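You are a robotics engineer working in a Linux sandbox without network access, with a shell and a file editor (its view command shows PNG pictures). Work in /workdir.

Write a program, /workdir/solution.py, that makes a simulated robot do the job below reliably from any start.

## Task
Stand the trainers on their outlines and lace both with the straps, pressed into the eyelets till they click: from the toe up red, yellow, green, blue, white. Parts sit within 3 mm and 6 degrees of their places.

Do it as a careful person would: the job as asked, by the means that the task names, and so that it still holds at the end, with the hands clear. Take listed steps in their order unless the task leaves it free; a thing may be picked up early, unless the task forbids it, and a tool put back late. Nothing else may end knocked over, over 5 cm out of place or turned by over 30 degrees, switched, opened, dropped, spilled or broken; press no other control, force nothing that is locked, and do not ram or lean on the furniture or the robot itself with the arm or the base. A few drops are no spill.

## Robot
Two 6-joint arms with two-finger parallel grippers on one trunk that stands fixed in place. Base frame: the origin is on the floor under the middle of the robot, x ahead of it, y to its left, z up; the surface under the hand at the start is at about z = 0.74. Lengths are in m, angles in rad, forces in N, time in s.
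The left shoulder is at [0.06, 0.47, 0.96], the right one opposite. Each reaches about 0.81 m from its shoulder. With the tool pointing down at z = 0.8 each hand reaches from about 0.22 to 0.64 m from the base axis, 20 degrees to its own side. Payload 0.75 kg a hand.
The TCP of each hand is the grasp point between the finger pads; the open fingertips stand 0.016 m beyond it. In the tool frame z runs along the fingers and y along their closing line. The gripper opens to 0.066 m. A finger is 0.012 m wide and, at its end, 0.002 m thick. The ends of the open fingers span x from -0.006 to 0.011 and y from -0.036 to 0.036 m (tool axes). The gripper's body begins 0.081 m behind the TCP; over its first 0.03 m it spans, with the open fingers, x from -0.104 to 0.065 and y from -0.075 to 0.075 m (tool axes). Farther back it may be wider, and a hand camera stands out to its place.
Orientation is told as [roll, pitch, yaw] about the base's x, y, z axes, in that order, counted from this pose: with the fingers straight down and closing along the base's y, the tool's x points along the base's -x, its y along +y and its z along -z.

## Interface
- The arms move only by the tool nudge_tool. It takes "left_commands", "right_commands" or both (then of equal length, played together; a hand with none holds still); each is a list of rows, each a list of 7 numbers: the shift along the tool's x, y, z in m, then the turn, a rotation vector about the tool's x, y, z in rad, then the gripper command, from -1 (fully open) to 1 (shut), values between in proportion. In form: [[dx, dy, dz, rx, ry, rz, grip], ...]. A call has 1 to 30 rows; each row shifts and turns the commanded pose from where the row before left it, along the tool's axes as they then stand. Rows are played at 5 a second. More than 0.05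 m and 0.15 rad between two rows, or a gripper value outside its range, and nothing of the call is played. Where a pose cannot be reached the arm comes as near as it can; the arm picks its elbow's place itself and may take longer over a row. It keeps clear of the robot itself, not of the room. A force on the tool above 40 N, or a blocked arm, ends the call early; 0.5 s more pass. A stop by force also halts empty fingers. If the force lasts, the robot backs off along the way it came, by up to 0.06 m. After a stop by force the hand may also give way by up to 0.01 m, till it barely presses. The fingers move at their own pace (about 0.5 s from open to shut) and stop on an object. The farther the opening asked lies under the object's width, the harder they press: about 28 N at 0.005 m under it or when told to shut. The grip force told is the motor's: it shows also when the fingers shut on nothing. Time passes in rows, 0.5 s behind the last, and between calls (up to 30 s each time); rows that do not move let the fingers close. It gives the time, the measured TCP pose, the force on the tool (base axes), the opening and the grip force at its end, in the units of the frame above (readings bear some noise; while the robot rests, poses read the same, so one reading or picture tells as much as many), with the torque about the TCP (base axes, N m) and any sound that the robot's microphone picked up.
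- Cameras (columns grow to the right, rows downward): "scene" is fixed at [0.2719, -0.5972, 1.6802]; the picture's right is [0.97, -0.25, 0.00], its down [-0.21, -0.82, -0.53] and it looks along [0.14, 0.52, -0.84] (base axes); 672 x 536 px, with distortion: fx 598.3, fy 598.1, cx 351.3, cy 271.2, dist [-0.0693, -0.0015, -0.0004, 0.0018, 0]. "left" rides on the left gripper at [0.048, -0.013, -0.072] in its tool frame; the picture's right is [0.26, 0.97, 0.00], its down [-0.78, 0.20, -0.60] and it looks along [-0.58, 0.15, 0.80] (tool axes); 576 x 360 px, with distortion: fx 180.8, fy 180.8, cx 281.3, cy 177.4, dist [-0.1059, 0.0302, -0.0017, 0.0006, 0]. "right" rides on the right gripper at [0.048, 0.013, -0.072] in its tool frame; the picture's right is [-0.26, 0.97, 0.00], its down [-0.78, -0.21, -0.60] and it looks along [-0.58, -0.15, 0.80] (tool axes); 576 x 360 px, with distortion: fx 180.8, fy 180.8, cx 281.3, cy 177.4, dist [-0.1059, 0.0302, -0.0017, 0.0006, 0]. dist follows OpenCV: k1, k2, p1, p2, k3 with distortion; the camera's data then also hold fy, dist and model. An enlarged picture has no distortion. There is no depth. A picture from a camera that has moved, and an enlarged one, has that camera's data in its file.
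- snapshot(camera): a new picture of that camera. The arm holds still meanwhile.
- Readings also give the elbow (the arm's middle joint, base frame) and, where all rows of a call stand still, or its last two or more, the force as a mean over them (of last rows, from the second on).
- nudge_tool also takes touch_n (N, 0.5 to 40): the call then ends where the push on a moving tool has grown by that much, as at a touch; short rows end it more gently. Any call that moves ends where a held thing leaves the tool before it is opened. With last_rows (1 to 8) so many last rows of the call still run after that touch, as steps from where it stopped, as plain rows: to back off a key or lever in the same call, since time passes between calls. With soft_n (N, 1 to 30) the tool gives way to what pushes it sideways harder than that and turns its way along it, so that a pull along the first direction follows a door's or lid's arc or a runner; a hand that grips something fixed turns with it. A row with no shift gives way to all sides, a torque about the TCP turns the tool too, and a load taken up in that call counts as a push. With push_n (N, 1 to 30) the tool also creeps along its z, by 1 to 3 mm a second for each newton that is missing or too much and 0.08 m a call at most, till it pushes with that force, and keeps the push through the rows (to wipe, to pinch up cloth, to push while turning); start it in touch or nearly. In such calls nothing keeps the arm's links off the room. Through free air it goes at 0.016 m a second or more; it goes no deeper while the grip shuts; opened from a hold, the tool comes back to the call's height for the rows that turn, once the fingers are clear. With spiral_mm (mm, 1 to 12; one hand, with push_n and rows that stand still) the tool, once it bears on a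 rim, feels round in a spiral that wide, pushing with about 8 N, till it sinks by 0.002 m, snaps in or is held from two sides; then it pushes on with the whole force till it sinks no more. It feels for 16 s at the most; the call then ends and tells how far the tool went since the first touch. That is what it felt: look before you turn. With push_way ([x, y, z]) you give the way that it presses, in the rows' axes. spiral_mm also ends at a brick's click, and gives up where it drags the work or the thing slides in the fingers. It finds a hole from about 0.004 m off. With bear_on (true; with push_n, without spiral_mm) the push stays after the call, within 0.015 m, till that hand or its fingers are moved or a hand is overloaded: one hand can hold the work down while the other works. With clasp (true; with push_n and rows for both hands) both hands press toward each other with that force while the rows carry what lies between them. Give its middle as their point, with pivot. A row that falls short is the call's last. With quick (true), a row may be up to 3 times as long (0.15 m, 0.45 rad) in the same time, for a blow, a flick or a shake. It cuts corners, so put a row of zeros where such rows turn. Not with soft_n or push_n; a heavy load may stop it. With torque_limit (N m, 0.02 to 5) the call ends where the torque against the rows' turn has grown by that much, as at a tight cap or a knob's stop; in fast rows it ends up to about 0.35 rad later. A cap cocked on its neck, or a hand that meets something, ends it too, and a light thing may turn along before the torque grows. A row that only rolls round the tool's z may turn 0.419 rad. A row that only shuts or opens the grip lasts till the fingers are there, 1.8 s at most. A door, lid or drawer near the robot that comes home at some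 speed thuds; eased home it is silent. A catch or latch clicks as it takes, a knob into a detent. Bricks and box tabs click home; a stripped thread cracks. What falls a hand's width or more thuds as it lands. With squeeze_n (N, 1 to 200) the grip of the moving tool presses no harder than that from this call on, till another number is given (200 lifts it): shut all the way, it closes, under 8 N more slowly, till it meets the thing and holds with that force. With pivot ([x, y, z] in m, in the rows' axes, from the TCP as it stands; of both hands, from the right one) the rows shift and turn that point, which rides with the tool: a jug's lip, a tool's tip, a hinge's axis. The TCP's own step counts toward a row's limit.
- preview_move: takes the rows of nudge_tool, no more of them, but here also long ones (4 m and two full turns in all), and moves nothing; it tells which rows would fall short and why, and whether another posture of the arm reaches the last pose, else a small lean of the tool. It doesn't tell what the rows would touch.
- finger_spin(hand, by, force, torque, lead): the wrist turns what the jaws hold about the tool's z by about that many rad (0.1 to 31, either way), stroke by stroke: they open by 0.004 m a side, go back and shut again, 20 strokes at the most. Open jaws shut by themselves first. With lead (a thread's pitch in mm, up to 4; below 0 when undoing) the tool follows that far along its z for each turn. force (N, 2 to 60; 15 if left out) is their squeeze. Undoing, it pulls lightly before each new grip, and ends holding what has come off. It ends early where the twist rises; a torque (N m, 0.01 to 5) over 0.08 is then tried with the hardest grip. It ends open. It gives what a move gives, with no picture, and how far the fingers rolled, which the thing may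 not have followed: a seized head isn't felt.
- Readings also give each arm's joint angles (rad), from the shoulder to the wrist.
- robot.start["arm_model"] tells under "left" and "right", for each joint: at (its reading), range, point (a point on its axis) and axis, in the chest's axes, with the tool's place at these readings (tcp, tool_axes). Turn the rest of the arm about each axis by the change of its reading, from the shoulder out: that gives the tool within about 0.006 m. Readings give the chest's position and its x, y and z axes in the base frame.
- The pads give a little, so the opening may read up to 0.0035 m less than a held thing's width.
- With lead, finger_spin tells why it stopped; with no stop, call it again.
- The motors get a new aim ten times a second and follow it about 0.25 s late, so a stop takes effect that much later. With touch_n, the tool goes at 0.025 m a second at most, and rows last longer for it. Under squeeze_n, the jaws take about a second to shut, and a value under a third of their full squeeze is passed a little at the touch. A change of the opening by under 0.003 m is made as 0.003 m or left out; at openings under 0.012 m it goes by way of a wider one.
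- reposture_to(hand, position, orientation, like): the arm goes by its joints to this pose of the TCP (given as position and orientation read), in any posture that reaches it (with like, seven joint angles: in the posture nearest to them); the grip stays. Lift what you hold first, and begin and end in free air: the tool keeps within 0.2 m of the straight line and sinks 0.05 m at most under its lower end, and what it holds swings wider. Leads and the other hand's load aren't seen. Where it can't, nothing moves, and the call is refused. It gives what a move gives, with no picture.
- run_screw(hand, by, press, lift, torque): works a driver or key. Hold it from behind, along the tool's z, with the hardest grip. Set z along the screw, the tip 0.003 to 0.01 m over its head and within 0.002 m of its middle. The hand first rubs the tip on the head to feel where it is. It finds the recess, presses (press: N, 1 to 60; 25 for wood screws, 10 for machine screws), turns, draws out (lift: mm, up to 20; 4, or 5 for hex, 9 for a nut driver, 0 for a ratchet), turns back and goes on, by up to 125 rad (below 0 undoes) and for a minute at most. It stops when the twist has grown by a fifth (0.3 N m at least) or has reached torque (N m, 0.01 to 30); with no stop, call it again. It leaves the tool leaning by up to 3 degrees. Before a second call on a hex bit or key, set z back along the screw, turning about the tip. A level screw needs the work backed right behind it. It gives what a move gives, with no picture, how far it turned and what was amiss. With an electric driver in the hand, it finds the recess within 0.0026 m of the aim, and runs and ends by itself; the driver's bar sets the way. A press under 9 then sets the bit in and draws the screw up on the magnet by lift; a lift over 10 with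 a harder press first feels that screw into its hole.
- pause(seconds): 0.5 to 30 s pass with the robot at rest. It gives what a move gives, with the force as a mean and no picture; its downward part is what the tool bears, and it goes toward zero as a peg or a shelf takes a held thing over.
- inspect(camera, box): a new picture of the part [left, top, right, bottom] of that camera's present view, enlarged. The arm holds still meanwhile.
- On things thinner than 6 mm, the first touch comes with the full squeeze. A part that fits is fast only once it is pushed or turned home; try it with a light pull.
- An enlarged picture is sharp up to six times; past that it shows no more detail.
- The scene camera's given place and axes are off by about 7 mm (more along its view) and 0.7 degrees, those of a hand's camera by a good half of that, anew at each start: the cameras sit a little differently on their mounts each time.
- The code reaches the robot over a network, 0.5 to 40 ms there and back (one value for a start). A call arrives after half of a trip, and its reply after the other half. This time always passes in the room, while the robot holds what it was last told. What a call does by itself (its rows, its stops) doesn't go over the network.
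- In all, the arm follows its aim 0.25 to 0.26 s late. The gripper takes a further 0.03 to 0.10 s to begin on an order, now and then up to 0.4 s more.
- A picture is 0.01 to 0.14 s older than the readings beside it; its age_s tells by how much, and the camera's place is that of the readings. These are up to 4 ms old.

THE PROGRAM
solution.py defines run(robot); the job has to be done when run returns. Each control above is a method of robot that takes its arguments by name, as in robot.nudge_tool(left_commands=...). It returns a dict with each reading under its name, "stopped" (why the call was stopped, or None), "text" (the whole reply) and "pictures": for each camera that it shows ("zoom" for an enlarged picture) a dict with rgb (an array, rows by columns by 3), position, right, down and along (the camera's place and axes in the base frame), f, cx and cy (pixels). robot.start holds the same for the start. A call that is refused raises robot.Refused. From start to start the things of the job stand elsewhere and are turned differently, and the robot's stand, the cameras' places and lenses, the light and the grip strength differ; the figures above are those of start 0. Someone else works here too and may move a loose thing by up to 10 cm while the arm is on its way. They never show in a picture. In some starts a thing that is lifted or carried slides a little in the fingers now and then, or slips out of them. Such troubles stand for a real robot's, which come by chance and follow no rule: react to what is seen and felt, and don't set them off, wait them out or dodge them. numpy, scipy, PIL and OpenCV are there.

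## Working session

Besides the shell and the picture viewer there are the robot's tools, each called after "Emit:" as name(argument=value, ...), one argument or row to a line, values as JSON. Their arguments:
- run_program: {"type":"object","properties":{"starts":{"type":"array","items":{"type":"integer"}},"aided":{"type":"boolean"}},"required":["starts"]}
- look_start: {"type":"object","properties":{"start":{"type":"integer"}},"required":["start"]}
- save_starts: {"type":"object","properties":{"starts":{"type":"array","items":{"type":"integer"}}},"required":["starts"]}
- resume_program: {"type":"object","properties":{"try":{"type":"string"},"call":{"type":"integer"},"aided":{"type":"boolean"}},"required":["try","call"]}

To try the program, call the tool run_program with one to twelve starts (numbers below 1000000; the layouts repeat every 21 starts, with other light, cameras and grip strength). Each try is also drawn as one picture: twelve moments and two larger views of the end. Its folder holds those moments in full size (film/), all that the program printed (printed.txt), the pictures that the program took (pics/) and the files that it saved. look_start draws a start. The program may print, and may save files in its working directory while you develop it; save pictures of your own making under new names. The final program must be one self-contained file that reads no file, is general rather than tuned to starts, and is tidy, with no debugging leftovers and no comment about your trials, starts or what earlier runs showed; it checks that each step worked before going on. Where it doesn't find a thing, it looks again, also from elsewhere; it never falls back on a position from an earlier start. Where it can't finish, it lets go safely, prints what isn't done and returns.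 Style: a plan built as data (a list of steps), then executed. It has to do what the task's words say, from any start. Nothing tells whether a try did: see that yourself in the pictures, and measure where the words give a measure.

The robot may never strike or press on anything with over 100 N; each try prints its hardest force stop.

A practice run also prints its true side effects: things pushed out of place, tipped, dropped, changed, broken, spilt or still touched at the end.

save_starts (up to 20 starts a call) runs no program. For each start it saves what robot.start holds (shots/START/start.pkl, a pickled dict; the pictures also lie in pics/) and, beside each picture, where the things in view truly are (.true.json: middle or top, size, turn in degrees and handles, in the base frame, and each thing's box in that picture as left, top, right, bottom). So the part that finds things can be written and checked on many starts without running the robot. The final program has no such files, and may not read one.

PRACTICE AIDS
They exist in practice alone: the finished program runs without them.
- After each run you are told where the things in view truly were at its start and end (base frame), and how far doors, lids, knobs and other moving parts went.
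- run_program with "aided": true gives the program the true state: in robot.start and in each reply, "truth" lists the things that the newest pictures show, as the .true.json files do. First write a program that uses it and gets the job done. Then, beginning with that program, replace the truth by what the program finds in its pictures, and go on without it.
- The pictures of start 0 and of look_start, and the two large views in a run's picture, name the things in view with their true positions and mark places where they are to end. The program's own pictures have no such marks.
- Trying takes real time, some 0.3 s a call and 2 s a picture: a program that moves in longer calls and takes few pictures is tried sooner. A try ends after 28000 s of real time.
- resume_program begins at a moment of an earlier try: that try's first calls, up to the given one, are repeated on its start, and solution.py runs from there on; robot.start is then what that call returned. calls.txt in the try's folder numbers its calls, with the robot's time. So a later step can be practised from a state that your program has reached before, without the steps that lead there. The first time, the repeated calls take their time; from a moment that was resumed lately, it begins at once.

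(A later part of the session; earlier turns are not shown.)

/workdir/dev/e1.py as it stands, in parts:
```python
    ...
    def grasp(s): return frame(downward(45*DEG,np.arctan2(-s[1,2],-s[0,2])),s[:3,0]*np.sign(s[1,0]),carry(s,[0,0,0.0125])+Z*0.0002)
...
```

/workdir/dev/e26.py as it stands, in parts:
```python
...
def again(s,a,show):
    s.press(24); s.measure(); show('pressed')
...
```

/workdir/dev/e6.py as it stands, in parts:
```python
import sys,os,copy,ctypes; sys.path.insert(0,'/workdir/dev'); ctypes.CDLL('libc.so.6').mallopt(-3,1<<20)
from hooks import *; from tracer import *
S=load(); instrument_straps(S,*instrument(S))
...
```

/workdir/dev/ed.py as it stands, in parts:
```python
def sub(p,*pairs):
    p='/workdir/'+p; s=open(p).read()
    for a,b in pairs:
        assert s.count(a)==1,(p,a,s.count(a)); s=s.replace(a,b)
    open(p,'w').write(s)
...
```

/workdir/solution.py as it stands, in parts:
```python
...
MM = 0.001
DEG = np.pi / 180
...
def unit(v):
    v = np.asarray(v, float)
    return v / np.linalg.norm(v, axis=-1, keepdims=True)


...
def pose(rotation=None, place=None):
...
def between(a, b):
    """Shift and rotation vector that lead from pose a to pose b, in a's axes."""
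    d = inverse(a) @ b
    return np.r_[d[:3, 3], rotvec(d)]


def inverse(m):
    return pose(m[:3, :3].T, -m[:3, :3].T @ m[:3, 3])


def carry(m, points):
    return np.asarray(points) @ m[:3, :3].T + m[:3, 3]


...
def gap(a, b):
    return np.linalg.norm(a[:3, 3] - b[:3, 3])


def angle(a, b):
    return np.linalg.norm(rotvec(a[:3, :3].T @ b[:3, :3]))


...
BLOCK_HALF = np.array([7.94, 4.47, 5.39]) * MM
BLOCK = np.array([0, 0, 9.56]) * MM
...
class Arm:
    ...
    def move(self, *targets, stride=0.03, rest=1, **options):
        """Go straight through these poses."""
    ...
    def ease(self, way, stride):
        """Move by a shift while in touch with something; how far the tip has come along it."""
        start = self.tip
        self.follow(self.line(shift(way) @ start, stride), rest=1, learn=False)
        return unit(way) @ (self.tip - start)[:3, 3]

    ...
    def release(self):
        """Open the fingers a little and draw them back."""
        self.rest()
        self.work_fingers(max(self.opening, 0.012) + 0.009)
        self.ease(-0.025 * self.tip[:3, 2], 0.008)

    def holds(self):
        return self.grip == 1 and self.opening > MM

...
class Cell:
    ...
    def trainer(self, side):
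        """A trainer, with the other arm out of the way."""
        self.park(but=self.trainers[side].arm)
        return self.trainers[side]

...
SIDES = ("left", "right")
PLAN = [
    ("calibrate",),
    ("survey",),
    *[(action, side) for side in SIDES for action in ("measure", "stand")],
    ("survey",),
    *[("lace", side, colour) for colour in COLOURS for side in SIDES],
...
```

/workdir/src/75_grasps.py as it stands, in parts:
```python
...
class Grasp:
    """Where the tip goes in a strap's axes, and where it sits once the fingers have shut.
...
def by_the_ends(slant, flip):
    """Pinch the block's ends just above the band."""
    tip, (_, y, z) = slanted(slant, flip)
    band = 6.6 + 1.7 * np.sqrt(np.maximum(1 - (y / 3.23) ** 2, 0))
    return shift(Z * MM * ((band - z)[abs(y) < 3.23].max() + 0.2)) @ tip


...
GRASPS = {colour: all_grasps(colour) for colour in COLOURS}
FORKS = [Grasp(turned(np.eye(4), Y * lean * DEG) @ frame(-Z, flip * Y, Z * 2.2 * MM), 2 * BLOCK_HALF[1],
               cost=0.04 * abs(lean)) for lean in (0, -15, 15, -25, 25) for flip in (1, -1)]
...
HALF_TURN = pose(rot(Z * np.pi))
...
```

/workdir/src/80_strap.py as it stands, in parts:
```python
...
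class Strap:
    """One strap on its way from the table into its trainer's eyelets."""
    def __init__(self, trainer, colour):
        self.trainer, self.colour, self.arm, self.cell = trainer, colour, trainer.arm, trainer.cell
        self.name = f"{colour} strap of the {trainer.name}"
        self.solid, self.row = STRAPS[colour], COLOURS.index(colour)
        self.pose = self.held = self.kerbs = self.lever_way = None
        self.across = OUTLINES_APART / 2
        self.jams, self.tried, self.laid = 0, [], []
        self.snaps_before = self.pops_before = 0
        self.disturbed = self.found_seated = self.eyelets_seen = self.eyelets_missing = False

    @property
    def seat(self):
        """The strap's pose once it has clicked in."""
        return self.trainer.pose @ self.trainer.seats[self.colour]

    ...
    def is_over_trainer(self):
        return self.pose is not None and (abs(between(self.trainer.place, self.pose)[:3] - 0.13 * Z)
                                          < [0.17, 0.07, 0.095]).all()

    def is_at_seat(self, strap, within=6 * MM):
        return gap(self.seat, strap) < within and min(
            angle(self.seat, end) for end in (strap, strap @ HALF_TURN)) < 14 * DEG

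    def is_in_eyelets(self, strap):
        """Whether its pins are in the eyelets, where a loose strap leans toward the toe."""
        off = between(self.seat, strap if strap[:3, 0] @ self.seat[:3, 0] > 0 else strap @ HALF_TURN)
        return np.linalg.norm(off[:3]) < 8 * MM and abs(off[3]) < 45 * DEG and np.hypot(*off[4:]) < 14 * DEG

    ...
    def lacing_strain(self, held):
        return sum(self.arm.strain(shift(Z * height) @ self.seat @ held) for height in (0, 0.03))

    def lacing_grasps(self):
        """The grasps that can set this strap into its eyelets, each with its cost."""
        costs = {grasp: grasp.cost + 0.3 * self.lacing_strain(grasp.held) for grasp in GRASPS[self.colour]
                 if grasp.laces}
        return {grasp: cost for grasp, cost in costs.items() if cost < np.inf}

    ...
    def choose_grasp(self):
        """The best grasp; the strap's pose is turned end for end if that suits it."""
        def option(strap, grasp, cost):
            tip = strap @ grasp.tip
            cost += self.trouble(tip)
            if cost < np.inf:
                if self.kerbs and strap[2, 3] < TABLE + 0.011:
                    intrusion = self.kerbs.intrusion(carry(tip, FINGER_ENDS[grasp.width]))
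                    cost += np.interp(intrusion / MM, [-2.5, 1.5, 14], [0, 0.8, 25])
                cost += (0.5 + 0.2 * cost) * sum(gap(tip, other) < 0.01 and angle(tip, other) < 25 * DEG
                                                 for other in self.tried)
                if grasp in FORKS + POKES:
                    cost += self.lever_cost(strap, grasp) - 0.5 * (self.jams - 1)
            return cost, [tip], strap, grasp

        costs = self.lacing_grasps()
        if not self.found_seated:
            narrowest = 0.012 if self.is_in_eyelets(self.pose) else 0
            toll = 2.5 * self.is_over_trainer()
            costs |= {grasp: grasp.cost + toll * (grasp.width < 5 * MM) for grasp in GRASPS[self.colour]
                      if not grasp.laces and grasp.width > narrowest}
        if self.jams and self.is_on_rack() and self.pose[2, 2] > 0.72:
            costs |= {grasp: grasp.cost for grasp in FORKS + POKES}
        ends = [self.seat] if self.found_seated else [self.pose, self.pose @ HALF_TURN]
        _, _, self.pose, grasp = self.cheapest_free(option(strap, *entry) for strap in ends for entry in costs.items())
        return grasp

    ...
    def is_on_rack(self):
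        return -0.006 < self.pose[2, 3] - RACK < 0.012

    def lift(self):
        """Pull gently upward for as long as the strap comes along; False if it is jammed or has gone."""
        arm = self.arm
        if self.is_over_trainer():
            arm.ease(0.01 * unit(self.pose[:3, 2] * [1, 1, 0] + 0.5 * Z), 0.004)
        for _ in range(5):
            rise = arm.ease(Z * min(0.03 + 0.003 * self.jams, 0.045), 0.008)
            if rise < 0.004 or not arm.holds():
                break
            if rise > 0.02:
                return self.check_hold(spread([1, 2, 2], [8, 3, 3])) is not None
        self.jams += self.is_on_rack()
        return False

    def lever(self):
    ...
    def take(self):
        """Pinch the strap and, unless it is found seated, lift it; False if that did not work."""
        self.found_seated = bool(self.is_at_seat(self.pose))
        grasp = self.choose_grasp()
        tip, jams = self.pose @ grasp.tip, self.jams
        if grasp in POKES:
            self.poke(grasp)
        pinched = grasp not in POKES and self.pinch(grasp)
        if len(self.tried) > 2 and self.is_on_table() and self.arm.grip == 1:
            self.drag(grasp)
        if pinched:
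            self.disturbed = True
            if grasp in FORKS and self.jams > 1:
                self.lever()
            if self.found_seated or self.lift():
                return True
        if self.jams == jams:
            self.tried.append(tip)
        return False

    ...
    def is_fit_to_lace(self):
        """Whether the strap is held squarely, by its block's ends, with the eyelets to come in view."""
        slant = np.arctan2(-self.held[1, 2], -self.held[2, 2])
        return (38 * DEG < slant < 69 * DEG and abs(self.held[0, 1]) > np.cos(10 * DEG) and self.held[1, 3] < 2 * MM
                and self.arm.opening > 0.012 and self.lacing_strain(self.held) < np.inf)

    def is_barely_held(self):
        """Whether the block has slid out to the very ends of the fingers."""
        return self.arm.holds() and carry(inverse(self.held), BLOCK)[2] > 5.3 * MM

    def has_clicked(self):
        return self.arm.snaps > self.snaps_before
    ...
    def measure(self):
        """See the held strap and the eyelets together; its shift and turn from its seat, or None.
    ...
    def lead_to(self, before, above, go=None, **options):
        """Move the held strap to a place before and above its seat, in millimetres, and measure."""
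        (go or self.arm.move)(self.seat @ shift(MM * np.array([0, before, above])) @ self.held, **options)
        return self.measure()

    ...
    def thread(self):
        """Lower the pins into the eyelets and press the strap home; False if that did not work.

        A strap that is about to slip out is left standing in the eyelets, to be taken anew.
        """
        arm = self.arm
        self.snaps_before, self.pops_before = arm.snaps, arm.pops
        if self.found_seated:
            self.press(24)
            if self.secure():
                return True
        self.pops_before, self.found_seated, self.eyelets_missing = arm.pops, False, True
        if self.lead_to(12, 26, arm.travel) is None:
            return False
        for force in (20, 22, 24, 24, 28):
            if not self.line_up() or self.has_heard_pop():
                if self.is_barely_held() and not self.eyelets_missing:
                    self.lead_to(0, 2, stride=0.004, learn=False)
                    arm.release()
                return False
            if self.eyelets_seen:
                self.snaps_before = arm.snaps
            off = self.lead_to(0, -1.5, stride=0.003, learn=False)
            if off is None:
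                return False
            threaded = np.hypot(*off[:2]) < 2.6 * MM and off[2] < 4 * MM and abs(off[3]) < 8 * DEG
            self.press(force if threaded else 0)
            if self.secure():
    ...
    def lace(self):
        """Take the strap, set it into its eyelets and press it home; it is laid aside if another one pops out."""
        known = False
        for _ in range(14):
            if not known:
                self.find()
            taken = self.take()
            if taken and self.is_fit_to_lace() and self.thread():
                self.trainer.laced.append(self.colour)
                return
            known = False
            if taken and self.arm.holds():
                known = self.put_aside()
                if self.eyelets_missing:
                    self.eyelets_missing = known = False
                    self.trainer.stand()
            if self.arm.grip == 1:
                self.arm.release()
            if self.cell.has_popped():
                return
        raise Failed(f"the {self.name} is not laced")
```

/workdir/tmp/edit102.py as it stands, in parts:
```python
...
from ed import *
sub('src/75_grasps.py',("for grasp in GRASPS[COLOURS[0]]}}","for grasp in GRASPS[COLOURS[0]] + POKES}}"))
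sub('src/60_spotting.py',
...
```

```bash
cd /workdir; nproc; cat tmp/lifts.py; timeout 60 python3 tmp/lifts.py | tail -70; grep -n "LEANING\|SEAT_HEIGHT\|SEAT_SLIP\|BLOCK_HALF =\|BLOCK =" src/*.py | head -20; cat dev/tracer.py; cat dev/e30.py
```

```text
2
import re,glob
for f in sorted(glob.glob('runs/0[89]*/printed.txt')+glob.glob('runs/10*/printed.txt')):
    L=[l.rstrip() for l in open(f,errors='ignore') if l.strip()]
    for i,l in enumerate(L):
        if re.match(r'\d+s lift ',l):
            k=max(j for j in range(i) if 'grasp ' in L[j])
            if re.search('is_seated',L[k-1]) or re.search(r'confirm True.*\[.* 0\.8[2-9]\d*\s*\] yaw',L[k-1]):
                print(f[5:18],L[k-1].split('s ',1)[1][:72],'|',L[k].split('grasp')[1].split('trouble')[0].replace(' lean0','')[:32],'|',[x.split('ease ')[1] for x in L[k:i] if ' ease ' in x],l.split()[2],'POP'*any('pop' in x for x in L[k:i]))
096_start24/p confirm True sup 0.88/106 [ 0.515 -0.102  0.833] yaw89 up[0.02 0.01 1.   |  L-ends slant54 flip1 askew0  | ['10 -> 10.3', '30 -> 31.2'] True 
096_start24/p confirm True sup 0.97/155 [0.497 0.027 0.83 ] yaw90 up[ 0.99 -0.01  0.12 |  S-hgt slant90 lean-15 flip-1 as | ['30 -> 33.0'] True 
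096_start24/p confirm True sup 0.86/114 [ 0.53  -0.106  0.845] yaw-94 up[ 0.01 -0.07   |  L-ends slant54 flip1 askew0  | ['10 -> 11.3', '30 -> 31.2'] True 
096_start24/p confirm True sup 0.88/141 [0.508 0.027 0.83 ] yaw-91 up[-1.    0.02 -0.0 |  L-ends slant54 flip1 askew0  | ['30 -> 28.4'] True 
096_start24/p confirm True sup 0.94/120 [0.505 0.018 0.839] yaw-79 up[ 0.47  0.2  -0.8 |  S-wid slant-180 lean15 flip1 as | ['30 -> 31.1'] False 
096_start24/p confirm True sup 0.94/165 [0.504 0.    0.832] yaw-61 up[-0.85 -0.47 -0.2 |  S-hgt slant90 lean15 flip-1 ask | ['30 -> 28.9'] True 
096_start25/p confirm True sup 0.96/158 [ 0.509 -0.091  0.828] yaw90 up[ 0.99 -0.    0 |  S-hgt slant90 flip1 askew0  | ['30 -> 26.6'] True 
096_start25/p confirm True sup 0.96/151 [ 0.51  -0.108  0.825] yaw67 up[ 0.71 -0.39  0 |  L-ends slant54 flip1 askew0  | ['30 -> 35.6'] True 
096_start25/p confirm True sup 0.98/159 [0.514 0.029 0.829] yaw89 up[ 0.9  -0.02  0.44 |  S-hgt slant90 flip-1 askew0  | ['30 -> 23.7'] True 
096_start27/p confirm True sup 0.96/158 [ 0.505 -0.089  0.827] yaw90 up[ 0.99 -0.    0 |  S-hgt slant90 flip1 askew0  | ['30 -> 29.0'] True 
096_start27/p confirm True sup 0.96/159 [ 0.473 -0.061  0.823] yaw118 up[0.87 0.49 0.0 |  S-ends slant102 flip1 askew0  | ['30 -> 29.0'] True 
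096_start27/p confirm True sup 0.94/151 [0.512 0.041 0.831] yaw87 up[ 1.   -0.05  0.04 |  S-hgt slant90 lean-28 flip1 ask | ['30 -> 31.5'] True 
096_start27/p confirm True sup 0.95/158 [0.496 0.04  0.83 ] yaw92 up[1.   0.03 0.03] |  S-hgt slant90 lean-28 flip1 ask | ['30 -> 24.5'] True 
096_start27/p confirm True sup 0.97/133 [ 0.523 -0.097  0.844] yaw-89 up[ 0.05 -0.23   |  L-ends slant54 flip1 askew0  | ['9 -> 10.7', '30 -> 29.4'] True 
096_start27/p confirm True sup 0.89/212 [ 0.466 -0.073  0.827] yaw-75 up[-0.92 -0.31 - |  L-ends slant54 flip1 askew0  | ['30 -> 30.1'] True 
096_start27/p confirm True sup 0.95/156 [0.53  0.05  0.843] yaw93 up[1.   0.05 0.  ] |  S-ends slant102 flip-1 askew10  | ['30 -> 32.0'] True 
096_start27/p confirm True sup 0.94/192 [0.496 0.041 0.831] yaw-85 up[-0.98 -0.07 -0.1 |  L-ends slant54 flip1 askew0  | ['30 -> 27.7'] True 
096_start27/p confirm True sup 0.88/144 [ 0.538 -0.083  0.849] yaw91 up[ 1.    0.03 -0 |  S-ends slant102 flip-1 askew10  | ['30 -> 26.4'] True 
096_start28/p confirm True sup 0.96/159 [ 0.493 -0.048  0.828] yaw-91 up[-1.    0.02 - |  L-ends slant54 flip1 askew0  | ['30 -> 29.1'] True 
096_start28/p confirm True sup 0.97/154 [ 0.505 -0.066  0.827] yaw81 up[ 0.85 -0.18  0 |  L-ends slant66 flip1 askew0  | ['30 -> 31.6'] True 
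096_start28/p confirm True sup 0.96/156 [0.503 0.08  0.828] yaw95 up[0.99 0.09 0.05] |  S-ends slant102 flip1 askew0  | ['30 -> 27.5'] True 
096_start28/p confirm True sup 0.95/155 [0.5   0.072 0.828] yaw91 up[1.   0.02 0.04] |  S-ends slant102 flip-1 askew0  | ['30 -> 32.3'] True 
096_start28/p confirm True sup 0.94/151 [ 0.527 -0.054  0.841] yaw88 up[ 1.   -0.04 -0 |  S-ends slant102 flip1 askew10  | ['30 -> 26.6'] True 
096_start28/p confirm True sup 0.95/203 [ 0.493 -0.057  0.83 ] yaw80 up[ 0.98 -0.17  0 |  S-hgt slant90 lean15 flip1 aske | ['30 -> 30.3'] True 
096_start28/p confirm True sup 0.95/147 [0.529 0.081 0.845] yaw76 up[ 0.97 -0.23 -0.09 |  S-hgt slant90 lean-28 flip1 ask | ['30 -> 28.2'] True 
096_start30/p confirm True sup 0.96/159 [ 0.508 -0.118  0.83 ] yaw-91 up[-1.    0.02 - |  L-ends slant54 flip1 askew0  | ['30 -> 26.8'] True 
096_start30/p confirm True sup 0.95/154 [ 0.527 -0.117  0.832] yaw-91 up[-1.    0.01 - |  L-ends slant54 flip1 askew0  | ['30 -> 27.8'] True 
096_start30/p confirm True sup 0.95/162 [0.496 0.029 0.828] yaw-90 up[-1.   -0.   -0.0 |  L-ends slant54 flip1 askew0  | ['30 -> 30.0'] True 
096_start30/p confirm True sup 0.93/152 [0.513 0.023 0.83 ] yaw-92 up[-1.    0.03 -0.0 |  L-ends slant54 flip-1 askew0  | ['30 -> 31.1'] True 
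096_start30/p confirm True sup 0.93/158 [ 0.54  -0.122  0.844] yaw80 up[ 0.99 -0.17 -0 |  S-ends slant102 flip-1 askew0  | ['30 -> 39.4'] True 
096_start30/p confirm True sup 0.94/152 [0.534 0.025 0.839] yaw91 up[0.7  0.04 0.71] |  S-ends slant78 flip-1 askew0  | ['30 -> 25.0'] True 
096_start31/p confirm True sup 0.95/161 [ 0.514 -0.109  0.829] yaw-94 up[-1.    0.07 - |  L-ends slant54 flip1 askew0  | ['30 -> 32.5'] True 
096_start31/p confirm True sup 0.94/152 [ 0.524 -0.109  0.83 ] yaw89 up[ 1.   -0.01  0 |  S-ends slant102 flip1 askew0  | ['30 -> 27.6'] True 
096_start31/p confirm True sup 0.98/158 [ 0.532 -0.111  0.831] yaw-91 up[-1.    0.02 - |  L-ends slant54 flip1 askew0  | ['30 -> 33.7'] True 
096_start31/p confirm True sup 0.93/163 [0.496 0.038 0.828] yaw-97 up[-0.98  0.11 -0.1 |  L-ends slant54 flip1 askew0  | ['30 -> 28.9'] True 
096_start31/p confirm True sup 0.94/151 [0.511 0.019 0.828] yaw85 up[ 0.88 -0.08  0.47 |  S-hgt slant90 flip-1 askew0  | ['30 -> 24.2'] True 
096_start31/p confirm True sup 0.90/149 [ 0.542 -0.111  0.842] yaw91 up[ 1.    0.01 -0 |  S-ends slant102 flip1 askew0  | ['30 -> 34.6'] True 
096_start58/p confirm True sup 0.96/157 [ 0.511 -0.102  0.829] yaw89 up[ 0.99 -0.01  0 |  S-hgt slant90 flip1 askew0  | ['30 -> 28.5'] True 
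096_start58/p confirm True sup 0.97/152 [ 0.513 -0.09   0.828] yaw97 up[0.85 0.11 0.51 |  L-ends slant66 flip1 askew0  | ['30 -> 30.4'] True 
096_start58/p confirm True sup 0.95/155 [0.514 0.036 0.829] yaw90 up[ 0.99 -0.01  0.12 |  S-hgt slant90 lean-15 flip-1 as | ['30 -> 29.1'] True 
096_start58/p confirm True sup 0.93/190 [0.487 0.035 0.825] yaw95 up[0.97 0.09 0.23] |  S-hgt slant90 flip-1 askew0  | ['30 -> 29.8'] True 
096_start58/p confirm True sup 0.96/156 [ 0.53  -0.102  0.842] yaw89 up[ 1.   -0.02 -0 |  S-ends slant102 flip-1 askew0  | ['30 -> 28.0'] True 
098_start1027 confirm True sup 0.86/127 [0.593 0.051 0.87 ] yaw92 up[-0.01 -0.02  1.   |  L-ends slant54 flip-1 askew0  | ['10 -> 3.5', '30 -> 22.9'] True 
098_start1031 confirm True sup 0.88/131 [0.593 0.047 0.873] yaw90 up[ 0.03 -0.02  1.   |  L-ends slant54 flip1 askew0  | ['10 -> 1.5', '30 -> 14.7', '30 -> 15.2', '30 -> 14.4', '30 -> 17.8', '30 -> 28.2'] True 
098_start1031 confirm True sup 0.85/131 [0.541 0.047 0.884] yaw94 up[0.14 0.01 0.99] |  L-ends slant54 flip1 askew0  | ['10 -> 3.6', '30 -> 20.4'] True 
098_start1034 confirm True sup 0.84/124 [0.579 0.041 0.871] yaw-88 up[-0.02 -0.02  1.  |  L-ends slant54 flip-1 askew0  | ['10 -> 6.0', '30 -> 25.0'] True 
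098_start1034 confirm True sup 0.82/121 [0.573 0.036 0.878] yaw91 up[ 0.06 -0.03  1.   |  L-ends slant54 flip1 askew0  | ['10 -> 6.1', '30 -> 22.0'] True 
099_start201/ confirm True sup 0.97/155 [ 0.518 -0.105  0.827] yaw-92 up[-1.    0.04 - |  L-ends slant66 flip1 askew0  | ['30 -> 29.6'] True 
099_start201/ confirm True sup 0.98/159 [ 0.519 -0.104  0.829] yaw-92 up[-1.    0.03 - |  L-ends slant66 flip1 askew0  | ['30 -> 32.6'] True 
099_start202/ confirm True sup 0.98/158 [ 0.53  -0.105  0.83 ] yaw-91 up[-1.    0.02 - |  L-ends slant54 flip1 askew0  | ['30 -> 36.6'] True 
099_start205/ confirm True sup 0.94/112 [ 0.525 -0.093  0.841] yaw-84 up[-0.16 -0.01   |  L-ends slant46 flip1 askew0  | ['10 -> 4.4', '30 -> 23.9'] True 
099_start209/ confirm True sup 0.98/158 [ 0.507 -0.09   0.829] yaw-90 up[-1.   -0.   - |  L-ends slant54 flip1 askew0  | ['30 -> 32.1'] True 
100_start216/ confirm True sup 0.96/154 [ 0.513 -0.089  0.829] yaw-89 up[-1.   -0.01 - |  L-ends slant54 flip1 askew0  | ['30 -> 27.1'] True 
100_start217/ confirm True sup 0.84/155 [ 0.58  -0.19   0.843] yaw31 up[0.01 0.02 1.   |  S-wid slant-0 lean15 flip1 aske | ['30 -> 21.9'] True 
100_start226/ is_seated blue False [-0.3 -0.3 -2.8] [-31.7   0.5   1.4] sup 0.63/130 |  S-ends slant-0 flip-1 askew0  | ['30 -> 22.6'] True 
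101_start205/ is_seated white True [-0.  -1.  -0.2] [-0.5  0.   0.2] sup 0.95/202 |  L-ends slant54 flip1 askew0  | ['9 -> 2.8', '30 -> 18.1', '30 -> 20.3'] True 
101_start217/ confirm True sup 0.97/154 [ 0.515 -0.053  0.831] yaw-91 up[-1.    0.01 - |  L-ends slant54 flip1 askew0  | ['30 -> 28.2'] True 
101_start219/ confirm True sup 0.97/156 [ 0.53  -0.117  0.831] yaw-91 up[-1.    0.02 - |  L-ends slant54 flip1 askew0  | ['30 -> 30.4'] True 
101_start224/ confirm True sup 0.97/156 [ 0.527 -0.106  0.829] yaw-89 up[-1.   -0.01 - |  L-ends slant54 flip1 askew0  | ['30 -> 37.9'] True 
102_start222/ confirm True sup 0.96/153 [ 0.521 -0.102  0.83 ] yaw-91 up[-1.    0.01 - |  L-ends slant54 flip1 askew0  | ['30 -> 27.3'] True 
102_start227/ confirm True sup 0.98/157 [ 0.513 -0.099  0.828] yaw-91 up[-1.    0.01 - |  L-ends slant54 flip1 askew0  | ['30 -> 31.5'] True 
102_start227/ confirm True sup 0.98/157 [ 0.513 -0.097  0.83 ] yaw-91 up[-1.    0.02 - |  L-ends slant54 flip1 askew0  | ['30 -> 27.7'] True 
102_start228/ is_seated yellow False [ 0.1  0.2 -2.9] [-31.2  -0.5  -1.6] sup 0.67/136 |  S-ends slant-0 flip1 askew0  | ['30 -> 25.7'] True POP
102_start229/ confirm True sup 0.94/151 [0.524 0.048 0.831] yaw-89 up[-1.   -0.02 -0.0 |  L-ends slant54 flip1 askew0  | ['30 -> 29.1'] True 
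103_start230/ confirm True sup 0.98/159 [ 0.507 -0.089  0.83 ] yaw-89 up[-1.   -0.02 - |  L-ends slant54 flip1 askew0  | ['30 -> 30.5'] True 
103_start230/ is_seated yellow False [ 0.1  1.2 -3.2] [-25.8   0.1  -0.9] sup 0.72/144 |  S-ends slant25 flip1 askew0  | ['30 -> 21.2'] True POP
103_start236/ confirm True sup 0.97/156 [ 0.518 -0.101  0.83 ] yaw-89 up[-1.   -0.01 - |  L-ends slant54 flip1 askew0  | ['30 -> 32.4'] True 
103_start236/ confirm True sup 0.98/158 [ 0.518 -0.102  0.83 ] yaw-92 up[-1.    0.03 - |  L-ends slant54 flip1 askew0  | ['30 -> 38.4'] True 
103_start237/ confirm True sup 0.97/157 [ 0.514 -0.086  0.83 ] yaw-91 up[-1.    0.01 - |  L-ends slant54 flip1 askew0  | ['30 -> 30.4'] True 
103_start242/ is_seated white False [ 0.4 -1.9 -0.6] [-11.1  -6.7   6.1] sup 0.89/186 |  S-ends slant44 flip-1 askew0  | ['9 -> 2.9', '30 -> 5.9', '30 -> 14.2', '30 -> 14.6', '30 -> 27.5'] True 
src/20_shapes.py:8:BLOCK_HALF = np.array([7.94, 4.47, 5.39]) * MM
src/20_shapes.py:9:BLOCK = np.array([0, 0, 9.56]) * MM
src/20_shapes.py:17:SEAT_HEIGHT = 2.9 * MM
src/20_shapes.py:18:SEAT_SLIP = np.array([0, -1.0, -0.2]) * MM
src/20_shapes.py:19:LEANING = step(np.r_[0, 1.5 * MM, -2.8 * MM, -27 * DEG, 0, 0])
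src/70_trainer.py:12:        self.seats = {colour: flat(*pair.mean(0) + Z * SEAT_HEIGHT, 90 * DEG)
src/80_strap.py:44:        return shift(strap[:3, 3] - carry(self.seat, SEAT_SLIP)) @ self.trainer.pose
src/80_strap.py:51:        fit = fit_threaded(picture, self.colour, [self.seat, shift(moved) @ self.seat, self.seat @ LEANING])
"""wrap the program's functions to log and draw what they do"""
from hooks import *
def instrument(S,save=True):
    T=[0.0]
    def wrap(owner,name,after):
        f=getattr(owner,name)
        def g(*a,**k):
            try: r=f(*a,**k)
            except S.Failed as e: print(f'{T[0]:.0f}s',name,'FAILED',e); raise
            try: m=after(r,*a,**k)
            except Exception as e: m='(tracer: %r)'%e
            if m: print(f'{T[0]:.0f}s',name,m,flush=True)
            return r
        setattr(owner,name,g)
    def note(r,a,reply):
        T[0]=reply['t']
        if reply.get('stopped') or reply.get('heard'): return f"{a.name} {reply.get('heard','')} {(reply['stopped'] or '')[:90]} F {a.force}"
    wrap(S.Arm,'note',note)
    LOG=[]
    def fol(r,a,path,*x,**k):
        LOG.append((a.name,np.array(path),a.aim.copy(),a.joints.copy(),a.lag.copy(),x,k,a.opening)); 
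        if save and len(LOG)%10==0: pickle.dump(LOG,open('moves.pkl','wb'))
    wrap(S.Arm,'follow',fol)
    def ov(p,items,name):
        if save: overlay(S,p,items,f'{T[0]:03.0f}s_{name}')
    wrap(S,'find_fingers',lambda r,a:f'{a.name} {r} {(a.mount[:3,3]*1e3).round(1)}')
    def sv(r,robot):
        if save: N[0]+=1; cv2.imwrite(f'o{N[0]:03d}_scene.jpg',r.rgb[...,::-1]); pickle.dump(dict(rgb=r.rgb,f=r.f,cx=r.centre[0],cy=r.centre[1],pose=r.pose,hidden=r.hidden),open(f'scene{N[0]:03d}.pkl','wb'))
    wrap(S,'survey',sv)
    wrap(S,'spot_board',lambda r,p:'None' if r is None else f'{r[:2,3]} {np.degrees(S.yaw_of(r)):.1f}')
    wrap(S,'fit_eyelets',lambda r,p,e,*a,**k:ov(p,[(e,r.pose)],f'eye{r.support*100:.0f}_{r.count}'))
    def lo(r,a,O,Tt):
        if not Tt: ov(O[-1].picture,[(S.Outline(a.side>0),O[-1].pose)],'outline')
        else: return f'{np.degrees(a.offsets).round(1)} {r[:3,3]} {np.degrees(S.yaw_of(r)):.1f} n={len(O)}'
    wrap(S,'learn_offsets',lo)
    wrap(S.Trainer,'find',lambda r,t:six(S,t.place,t.pose))
    wrap(S.Trainer,'take',lambda r,t:f'{r} w{t.arm.opening} {t.arm.reply[t.arm.name+"_finger_force"]}N '+six(S,t.pose@t.grasp,t.arm.tip))
    wrap(S.Trainer,'carry_to',lambda r,t,w,*a,**k:f'{r} z{(w[2,3]-t.place[2,3])*1e3:.0f} '+six(S,w,t.pose)+' grip '+six(S,t.pose@t.grasp,t.arm.tip))
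    return wrap,ov

def gname(S,g):
    z=g.held[:3,2]; y=g.held[:3,1]
    kind='poke' if g in S.POKES else 'fork' if g in S.FORKS else 'pin' if g.width<.003 else 'band' if g.width<.004 else 'ends' if abs(y[0])>.9 else 'hgt' if abs(y[2])>.9 else 'wid'
    return f"{'L' if g.laces else 'S'}-{kind} slant{np.degrees(np.arctan2(-z[1],-z[2])):.0f} lean{np.degrees(np.arcsin(z[0])):.0f} flip{np.sign(y.sum()):.0f} askew{np.degrees(S.angle(g.held,g.tip)):.0f}"
def where(S,p): return f'{p[:3,3].round(3)} yaw{np.degrees(S.yaw_of(p)):.0f} up{p[:3,2].round(2)}'
def instrument_straps(S,wrap,ov):
    last={'g':S.GRASPS['red'][0]}
    init=S.Fit.__init__
    def finit(f,picture,shape,stuff,*a,**k):
        init(f,picture,shape,stuff,*a,**k)
        if stuff in S.COLOURS:
            if last.get('fit') is None or last['fit'].picture is not picture or f.support>=last['fit'].support: last['fit']=f
    S.Fit.__init__=finit
    def show(s,name):
        f=last.pop('fit',None)
        if f is None: return 'nofit'
        h=f.picture.hidden; f.picture.hidden=0*h
        ov(f.picture,[(s.solid,f.pose)],f'{s.colour}_{name}{f.support*100:.0f}'); f.picture.hidden=h
        return f'sup {f.support:.2f}/{f.count}'
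    wrap(S.Strap,'scene_hints',lambda r,s,a:(last.pop('fit',0),f'{s.name} {[list(p[:2].round(3)) for p in r[:4]]}'.replace('np.float64',''))[1])
    wrap(S,'has_ends',lambda r,*a:None if r else 'False')
    wrap(S.Strap,'confirm',lambda r,s,g:f'{r} {show(s,"seek")} '+where(S,s.pose if r else g))
    wrap(S.Strap,'seek_near',lambda r,s,p,*a:None if r else f'False {p.round(3)}')
    pinch=S.Strap.close_in
    def pin(s,g,o):
        last['g']=g; k=s.kerbs.intrusion(S.carry(s.pose@g.tip,S.FINGER_ENDS[g.width]))*1e3 if s.kerbs and g.width else -99
        print(f'   grasp {gname(S,g)} trouble {s.trouble(s.pose@g.tip):.2f} kerb {k:.1f} jams {s.jams}'); return pinch(s,g,o)
    S.Strap.close_in=pin
    wrap(S.Arm,'shove',lambda r,a,w:f'{w.round(2)} F{a.force}')
    wrap(S.Strap,'track',lambda r,s:f'{r} {show(s,"track")} '+six(S,s.pose@last["g"].tip,s.arm.tip))
    def hold(r,s,*a,**k):
        last['h']=f'{r is not None} w{s.arm.opening*1e3:.1f} {show(s,"hold")} '+six(S,S.inverse(last["g"].held),S.inverse(s.held))
        if 'also' not in k: return last['h']
    wrap(S.Strap,'check_hold',hold)
    wrap(S.Arm,'is_free',lambda r,a,t,*x:None if r else f'False {where(S,t)}')
    wrap(S.Arm,'ease',lambda r,a,w,s:f'{w[2]*1e3:.0f} -> {r*1e3:.1f}' if abs(w[2])>1.5*(abs(w[0])+abs(w[1])) else None)
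    for n in ('pinch','lift','lever','ease_off','secure','drag'): wrap(S.Strap,n,lambda r,s,*g:f'{r} w{s.arm.opening*1e3:.1f}')
    wrap(S.Strap,'put_aside',lambda r,s:f'{r} {where(S,s.pose)}')
    wrap(S.Strap,'measure',lambda r,s:'None' if r is None else f'{(r[:3]*1e3).round(1)} {np.degrees(r[3:]).round(1)} {"shoe" if s.eyelets_seen else "BLIND"} '+six(S,s.trainer.place,s.trainer.pose)+' hold '+last['h'])
    for n in ('thread','press'): wrap(S.Strap,n,lambda r,s,*a:f'{r} '+six(S,s.seat,s.arm.tip@S.inverse(s.held))+f' F{s.arm.force}')
    def seated(r,s,*a):
        f=last.get('fit'); return f'{s.colour} {r} '+six(S,s.seat,f.pose)+' '+show(s,'seated')
    wrap(S.Strap,'is_seated',seated)
    wrap(S.Trainer,'way_home',lambda r,t:f'{(r[:2]*1e3).round(1)}')
    wrap(S.Cell,'mend',lambda r,c,side:f'MEND {side} done {c.trainers[side].laced}')
    wrap(S.Cell,'missing',lambda r,c,side:f'{side} {r} clicks {[t.arm.clicks for t in c.trainers.values()]}')
    scan=S.Strap.scan
    def scan2(s,place,radius,probes):
        n=len(list(s.bare_places())); carve=S.Ground.carve
        def cv(g,p,pr):
            b=carve(g,p,pr); im=p.rgb[...,::-1].copy(); im[b==0]//=2; im[...,2][b==0]+=60; N[0]+=1; cv2.imwrite(f'o{N[0]:03d}_scan{radius*100:.0f}.jpg',im); return b
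        S.Ground.carve=cv
        try: scan(s,place,radius,probes)
        finally: S.Ground.carve=carve
        print('   SCAN',radius,s.arm.name,'bare places',n,'->',len(list(s.bare_places())))
    S.Strap.scan=scan2
"""full job, with truth printed at the centring; the first look of `centre` always regrips"""
from e6 import *
import e6
last={}
put=Rec.put
def put2(s,name,kw,r):
    put(s,name,kw,r)
    if name=='inspect': last['truth']=r.get('truth',[])
Rec.put=put2
def true(side):
    n=int(os.getcwd().split('start')[-1]); y0=(-.0977 if side=='left' else .0383)+.05*(n%21==7)
    T=[t for t in last['truth'] if t['name']==f'washed {side} trainer']
    return ' '.join(f"{((np.array(t['centre'])-[.56,y0,.813])*1e3).round(1)} t{t['tilt']}" for t in T[:1])
wp=S.Strap.ease_off
def wp2(s,level):
    r=wp(s,level)
    if len(s.trainer.laced)==4: print('CEN',s.trainer.name[0],r,'est',(-S.Trainer.way_home(s.trainer)[:2]*1e3).round(1),'seen' if s.eyelets_seen else 'blind','true',true(s.trainer.name.split()[0]))
    return r
S.Strap.ease_off=wp2
missing=S.Cell.missing; looks={}
def missing2(c,side):
    r=missing(c,side); t=c.trainers[side]
    if len(t.laced)==5:
        looks[side]=looks.get(side,0)+1
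        print('CEN',side[0],'LOOK',r,'est',(-S.Trainer.way_home(t)[:2]*1e3).round(1),'true',true(side))
    return r
S.Cell.missing=missing2; FORCE=[True]
corner=S.Trainer.is_in_corner
S.Trainer.is_in_corner=lambda t:corner(t) or (FORCE[0] and looks[t.name.split()[0]]==1)
```

```bash
cd /workdir; cp -r src tmp/src_v4a; cat > tmp/edit105.py <<'EOF'
import sys; sys.path.insert(0,'/workdir/dev')
from ed import *
sub('src/75_grasps.py',
("""FORKS = [Grasp(turned""","""RIGHTERS = [Grasp(by_the_ends(slant * DEG, 1), 2 * BLOCK_HALF[0], cost=cost)
            for slant, cost in ((36, 0.1), (25, 0.12), (12, 0.2), (0, 0.3))]
FORKS = [Grasp(turned"""))
sub('src/80_strap.py',
("""        self.snaps_before = self.pops_before = 0
        self.disturbed = self.found_seated = self.eyelets_seen = self.eyelets_missing = False
""","""        self.snaps_before = self.pops_before = self.rightings = 0
        self.disturbed = self.found_seated = self.found_leaning = self.eyelets_seen = self.eyelets_missing = False
"""),
("""    def is_at_seat(self, strap, within=6 * MM):
        return gap(self.seat, strap) < within and min(
            angle(self.seat, end) for end in (strap, strap @ HALF_TURN)) < 14 * DEG
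""","""    def like_seat(self, strap):
        \"\"\"A pose of the strap, turned end for end if that brings it nearer to its seat's.\"\"\"
        return strap if strap[:3, 0] @ self.seat[:3, 0] > 0 else strap @ HALF_TURN

    def is_at_seat(self, strap, within=6 * MM):
        return gap(self.seat, strap) < within and angle(self.seat, self.like_seat(strap)) < 14 * DEG
"""),
("""between(self.seat, strap if strap[:3, 0] @ self.seat[:3, 0] > 0 else strap @ HALF_TURN)""","""between(self.seat, self.like_seat(strap))"""),
("""        costs = self.lacing_grasps()
        if not self.found_seated:
            narrowest""","""        costs, ends = self.lacing_grasps(), [self.pose, self.pose @ HALF_TURN]
        if self.found_seated:
            ends = [self.seat]
        elif self.found_leaning:
            costs |= {grasp: grasp.cost + 0.3 * self.lacing_strain(grasp.held) for grasp in RIGHTERS}
            ends = [self.like_seat(self.pose)]
        else:
            narrowest"""),
("""        ends = [self.seat] if self.found_seated else [self.pose, self.pose @ HALF_TURN]
""",""),
("""        \"\"\"Pull gently upward for as long as the strap comes along; False if it is jammed or has gone.\"\"\"
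        arm = self.arm
        if self.is_over_trainer():
            arm.ease(0.01 * unit(self.pose[:3, 2] * [1, 1, 0] + 0.5 * Z), 0.004)
        for _ in range(5):
""","""        \"\"\"Pull gently upward for as long as the strap comes along; False if it is jammed or has gone.

        One that comes off the trainer only slowly may have the trainer hanging on it, and is set down again.
        \"\"\"
        arm, start, on_trainer = self.arm, self.arm.tip, self.is_over_trainer()
        if on_trainer:
            arm.ease(0.01 * unit(self.pose[:3, 2] * [1, 1, 0] + 0.5 * Z), 0.004)
        for _ in range(1 if on_trainer else 5):
"""),
("""        self.jams += self.is_on_rack()
        return False
""","""        if on_trainer and arm.holds():
            arm.move(start, stride=0.005, learn=False)
        self.jams += self.is_on_rack()
        return False

    def right(self):
        \"\"\"Stand a strap that leans in its eyelets upright; False if it has left the fingers.\"\"\"
        self.found_seated = self.measure() is not None and all(
            self.lead_to(0, above, stride=0.003, learn=False) is not None for above in (2, 1, -1.5))
        return self.found_seated
"""),
("""        \"\"\"Pinch the strap and, unless it is found seated, lift it; False if that did not work.\"\"\"
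        self.found_seated = bool(self.is_at_seat(self.pose))
""","""        \"\"\"Pinch the strap and lift it, unless it stands in its eyelets; False if that did not work.\"\"\"
        self.found_seated = bool(self.is_at_seat(self.pose))
        self.found_leaning = bool(self.is_in_eyelets(self.pose)) and not self.found_seated and self.rightings < 2
        self.rightings += self.found_leaning
        self.snaps_before, self.pops_before = self.arm.snaps, self.arm.pops
"""),
("""            if self.found_seated or self.lift():
""","""            if self.found_seated or (self.right() if self.found_leaning else self.lift()):
"""),
("""    def is_barely_held(self):
        \"\"\"Whether the block has slid out to the very ends of the fingers.\"\"\"
        return self.arm.holds() and carry(inverse(self.held), BLOCK)[2] > 5.3 * MM

""",""),
("""        \"\"\"Lower the pins into the eyelets and press the strap home; False if that did not work.

        A strap that is about to slip out is left standing in the eyelets, to be taken anew.
        \"\"\"
        arm = self.arm
        self.snaps_before, self.pops_before = arm.snaps, arm.pops
        if self.found_seated:
""","""        \"\"\"Lower the pins into the eyelets and press the strap home; False if that did not work.\"\"\"
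        arm = self.arm
        if self.found_seated:
"""),
("""                if self.is_barely_held() and not self.eyelets_missing:
                    self.lead_to(0, 2, stride=0.004, learn=False)
                    arm.release()
""",""),
("""            if taken and self.is_fit_to_lace() and self.thread():""","""            if taken and (self.found_seated or self.is_fit_to_lace()) and self.thread():"""),
)
sub('dev/tracer.py',("for n in ('pinch','lift',","for n in ('pinch','lift','right',"))
EOF
python3 tmp/edit105.py && python3 tmp/build.py
cat > dev/e31.py <<'EOF'
"""one trainer; some straps are left loose in their eyelets, and mended at once or after the next one"""
from e6 import *
import e6
n=int(os.getcwd().split('start')[-1]); side=S.SIDES[n%2]
WHEN=[dict(red='now',yellow='later',blue='later',white='now'),dict(red='later',green='later',white='now'),dict(yellow='now',green='later',red='later')][n//2%3]
S.PLAN[:]=[('calibrate',),('survey',),('measure',side),('stand',side),('survey',)]+[('lace',side,c) for c in S.COLOURS]+[('inspect',side)]
press,secure,lace=S.Strap.press,S.Strap.secure,S.Strap.lace
skip={}; owed=[]
def press2(s,force):
    if force and s.colour in WHEN and not s.found_seated:
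        skip[s.colour]=WHEN.pop(s.colour); return
    press(s,force)
def secure2(s):
    if s.colour in skip:
        when=skip.pop(s.colour); print('LEFT LOOSE',s.colour,when); s.arm.release()
        if when=='later': s.arm.clicks+=1; owed.append(s)
        return True
    return secure(s)
def lace2(s):
    before=list(owed); lace(s)
    for o in before:
        if o.row<s.row and s.colour in s.trainer.laced: owed.remove(o); o.arm.clicks-=1
S.Strap.press,S.Strap.secure,S.Strap.lace=press2,secure2,lace2
EOF
printf "import sys; sys.path.insert(0,'/workdir/dev'); import e31\ndef run(robot): e31.run(robot)\n" > solution.py; cat dev/hooks.py | head -40
```

```text
maybe unused: []
lines 2249 long []
io: ['print(', 'print(', 'print(']
"""development hooks: save pictures with overlays, log moves"""
import sys,glob,types,pickle,time,cv2,numpy as np
np.set_printoptions(precision=4,suppress=True,linewidth=200)
def load(upto='99'):
    m=types.ModuleType('S'); sys.modules['S']=m
    src=''.join(open(f).read() for f in sorted(glob.glob(__import__('os').environ.get('SRC','/workdir/src')+'/*.py')) if f.split('/')[-1][:2]<=upto)
    exec(compile(src,'/workdir/tmp/built.py','exec'),m.__dict__)
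    try: open('/workdir/tmp/built.py','w').write(src)
    except OSError: pass
    return m
N=[0]
def overlay(S,pic,items,name,save=True):
    im=pic.rgb[...,::-1].copy()
    for shape,where in items:
        P,n=shape.outline(pic,where)
        uv=pic.project(S.carry(where,P))
        for u in uv[pic.shows(uv)]: cv2.circle(im,tuple((u*8).astype(int)),5,(255,0,255),-1,cv2.LINE_AA,3)
    N[0]+=1
    if save: cv2.imwrite(f'o{N[0]:03d}_{name}.jpg',im,[1,90])
    return im
def six(S,a,b):
    d=S.between(a,b); return f'{(d[:3]*1e3).round(1)} {np.degrees(d[3:]).round(1)}'
def truthT(S,t,flip=1):
    R=S.rot(S.Z*np.radians(t['yaw']))@(S.rot(S.X*flip*np.pi/2) if t['tilt']>45 else np.eye(3))
    return S.pose(R,np.array(t['centre'])-R@[0,0,.0032])
class Rec:
    """records every call; optionally replays the first n calls of an earlier record"""
    def __init__(s,robot,replay=None,n=0):
        s.robot=robot; s.out=open('rec.pkl','wb'); s.k=0; s.n=n; s.Refused=getattr(robot,'Refused',Exception)
        s.old=read_rec(replay) if replay else None
        s.start=unpack(s.old[0][2]) if replay else robot.start
        s.put('start',{},s.start)
    def put(s,name,kw,r):
        if 'pictures' in r: r=dict(r,pictures={c:dict(p,rgb=cv2.imencode('.png',p['rgb'],[cv2.IMWRITE_PNG_COMPRESSION,1])[1]) for c,p in r['pictures'].items()})
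        pickle.dump((name,kw,r),s.out); s.out.flush()
    def __getattr__(s,name):
        def call(**kw):
            s.k+=1
            if s.k<=s.n:
                assert s.old[s.k][0]==name,(s.k,name,s.old[s.k][0]); pickle.dump(s.old[s.k],s.out); return unpack(s.old[s.k][2])
```

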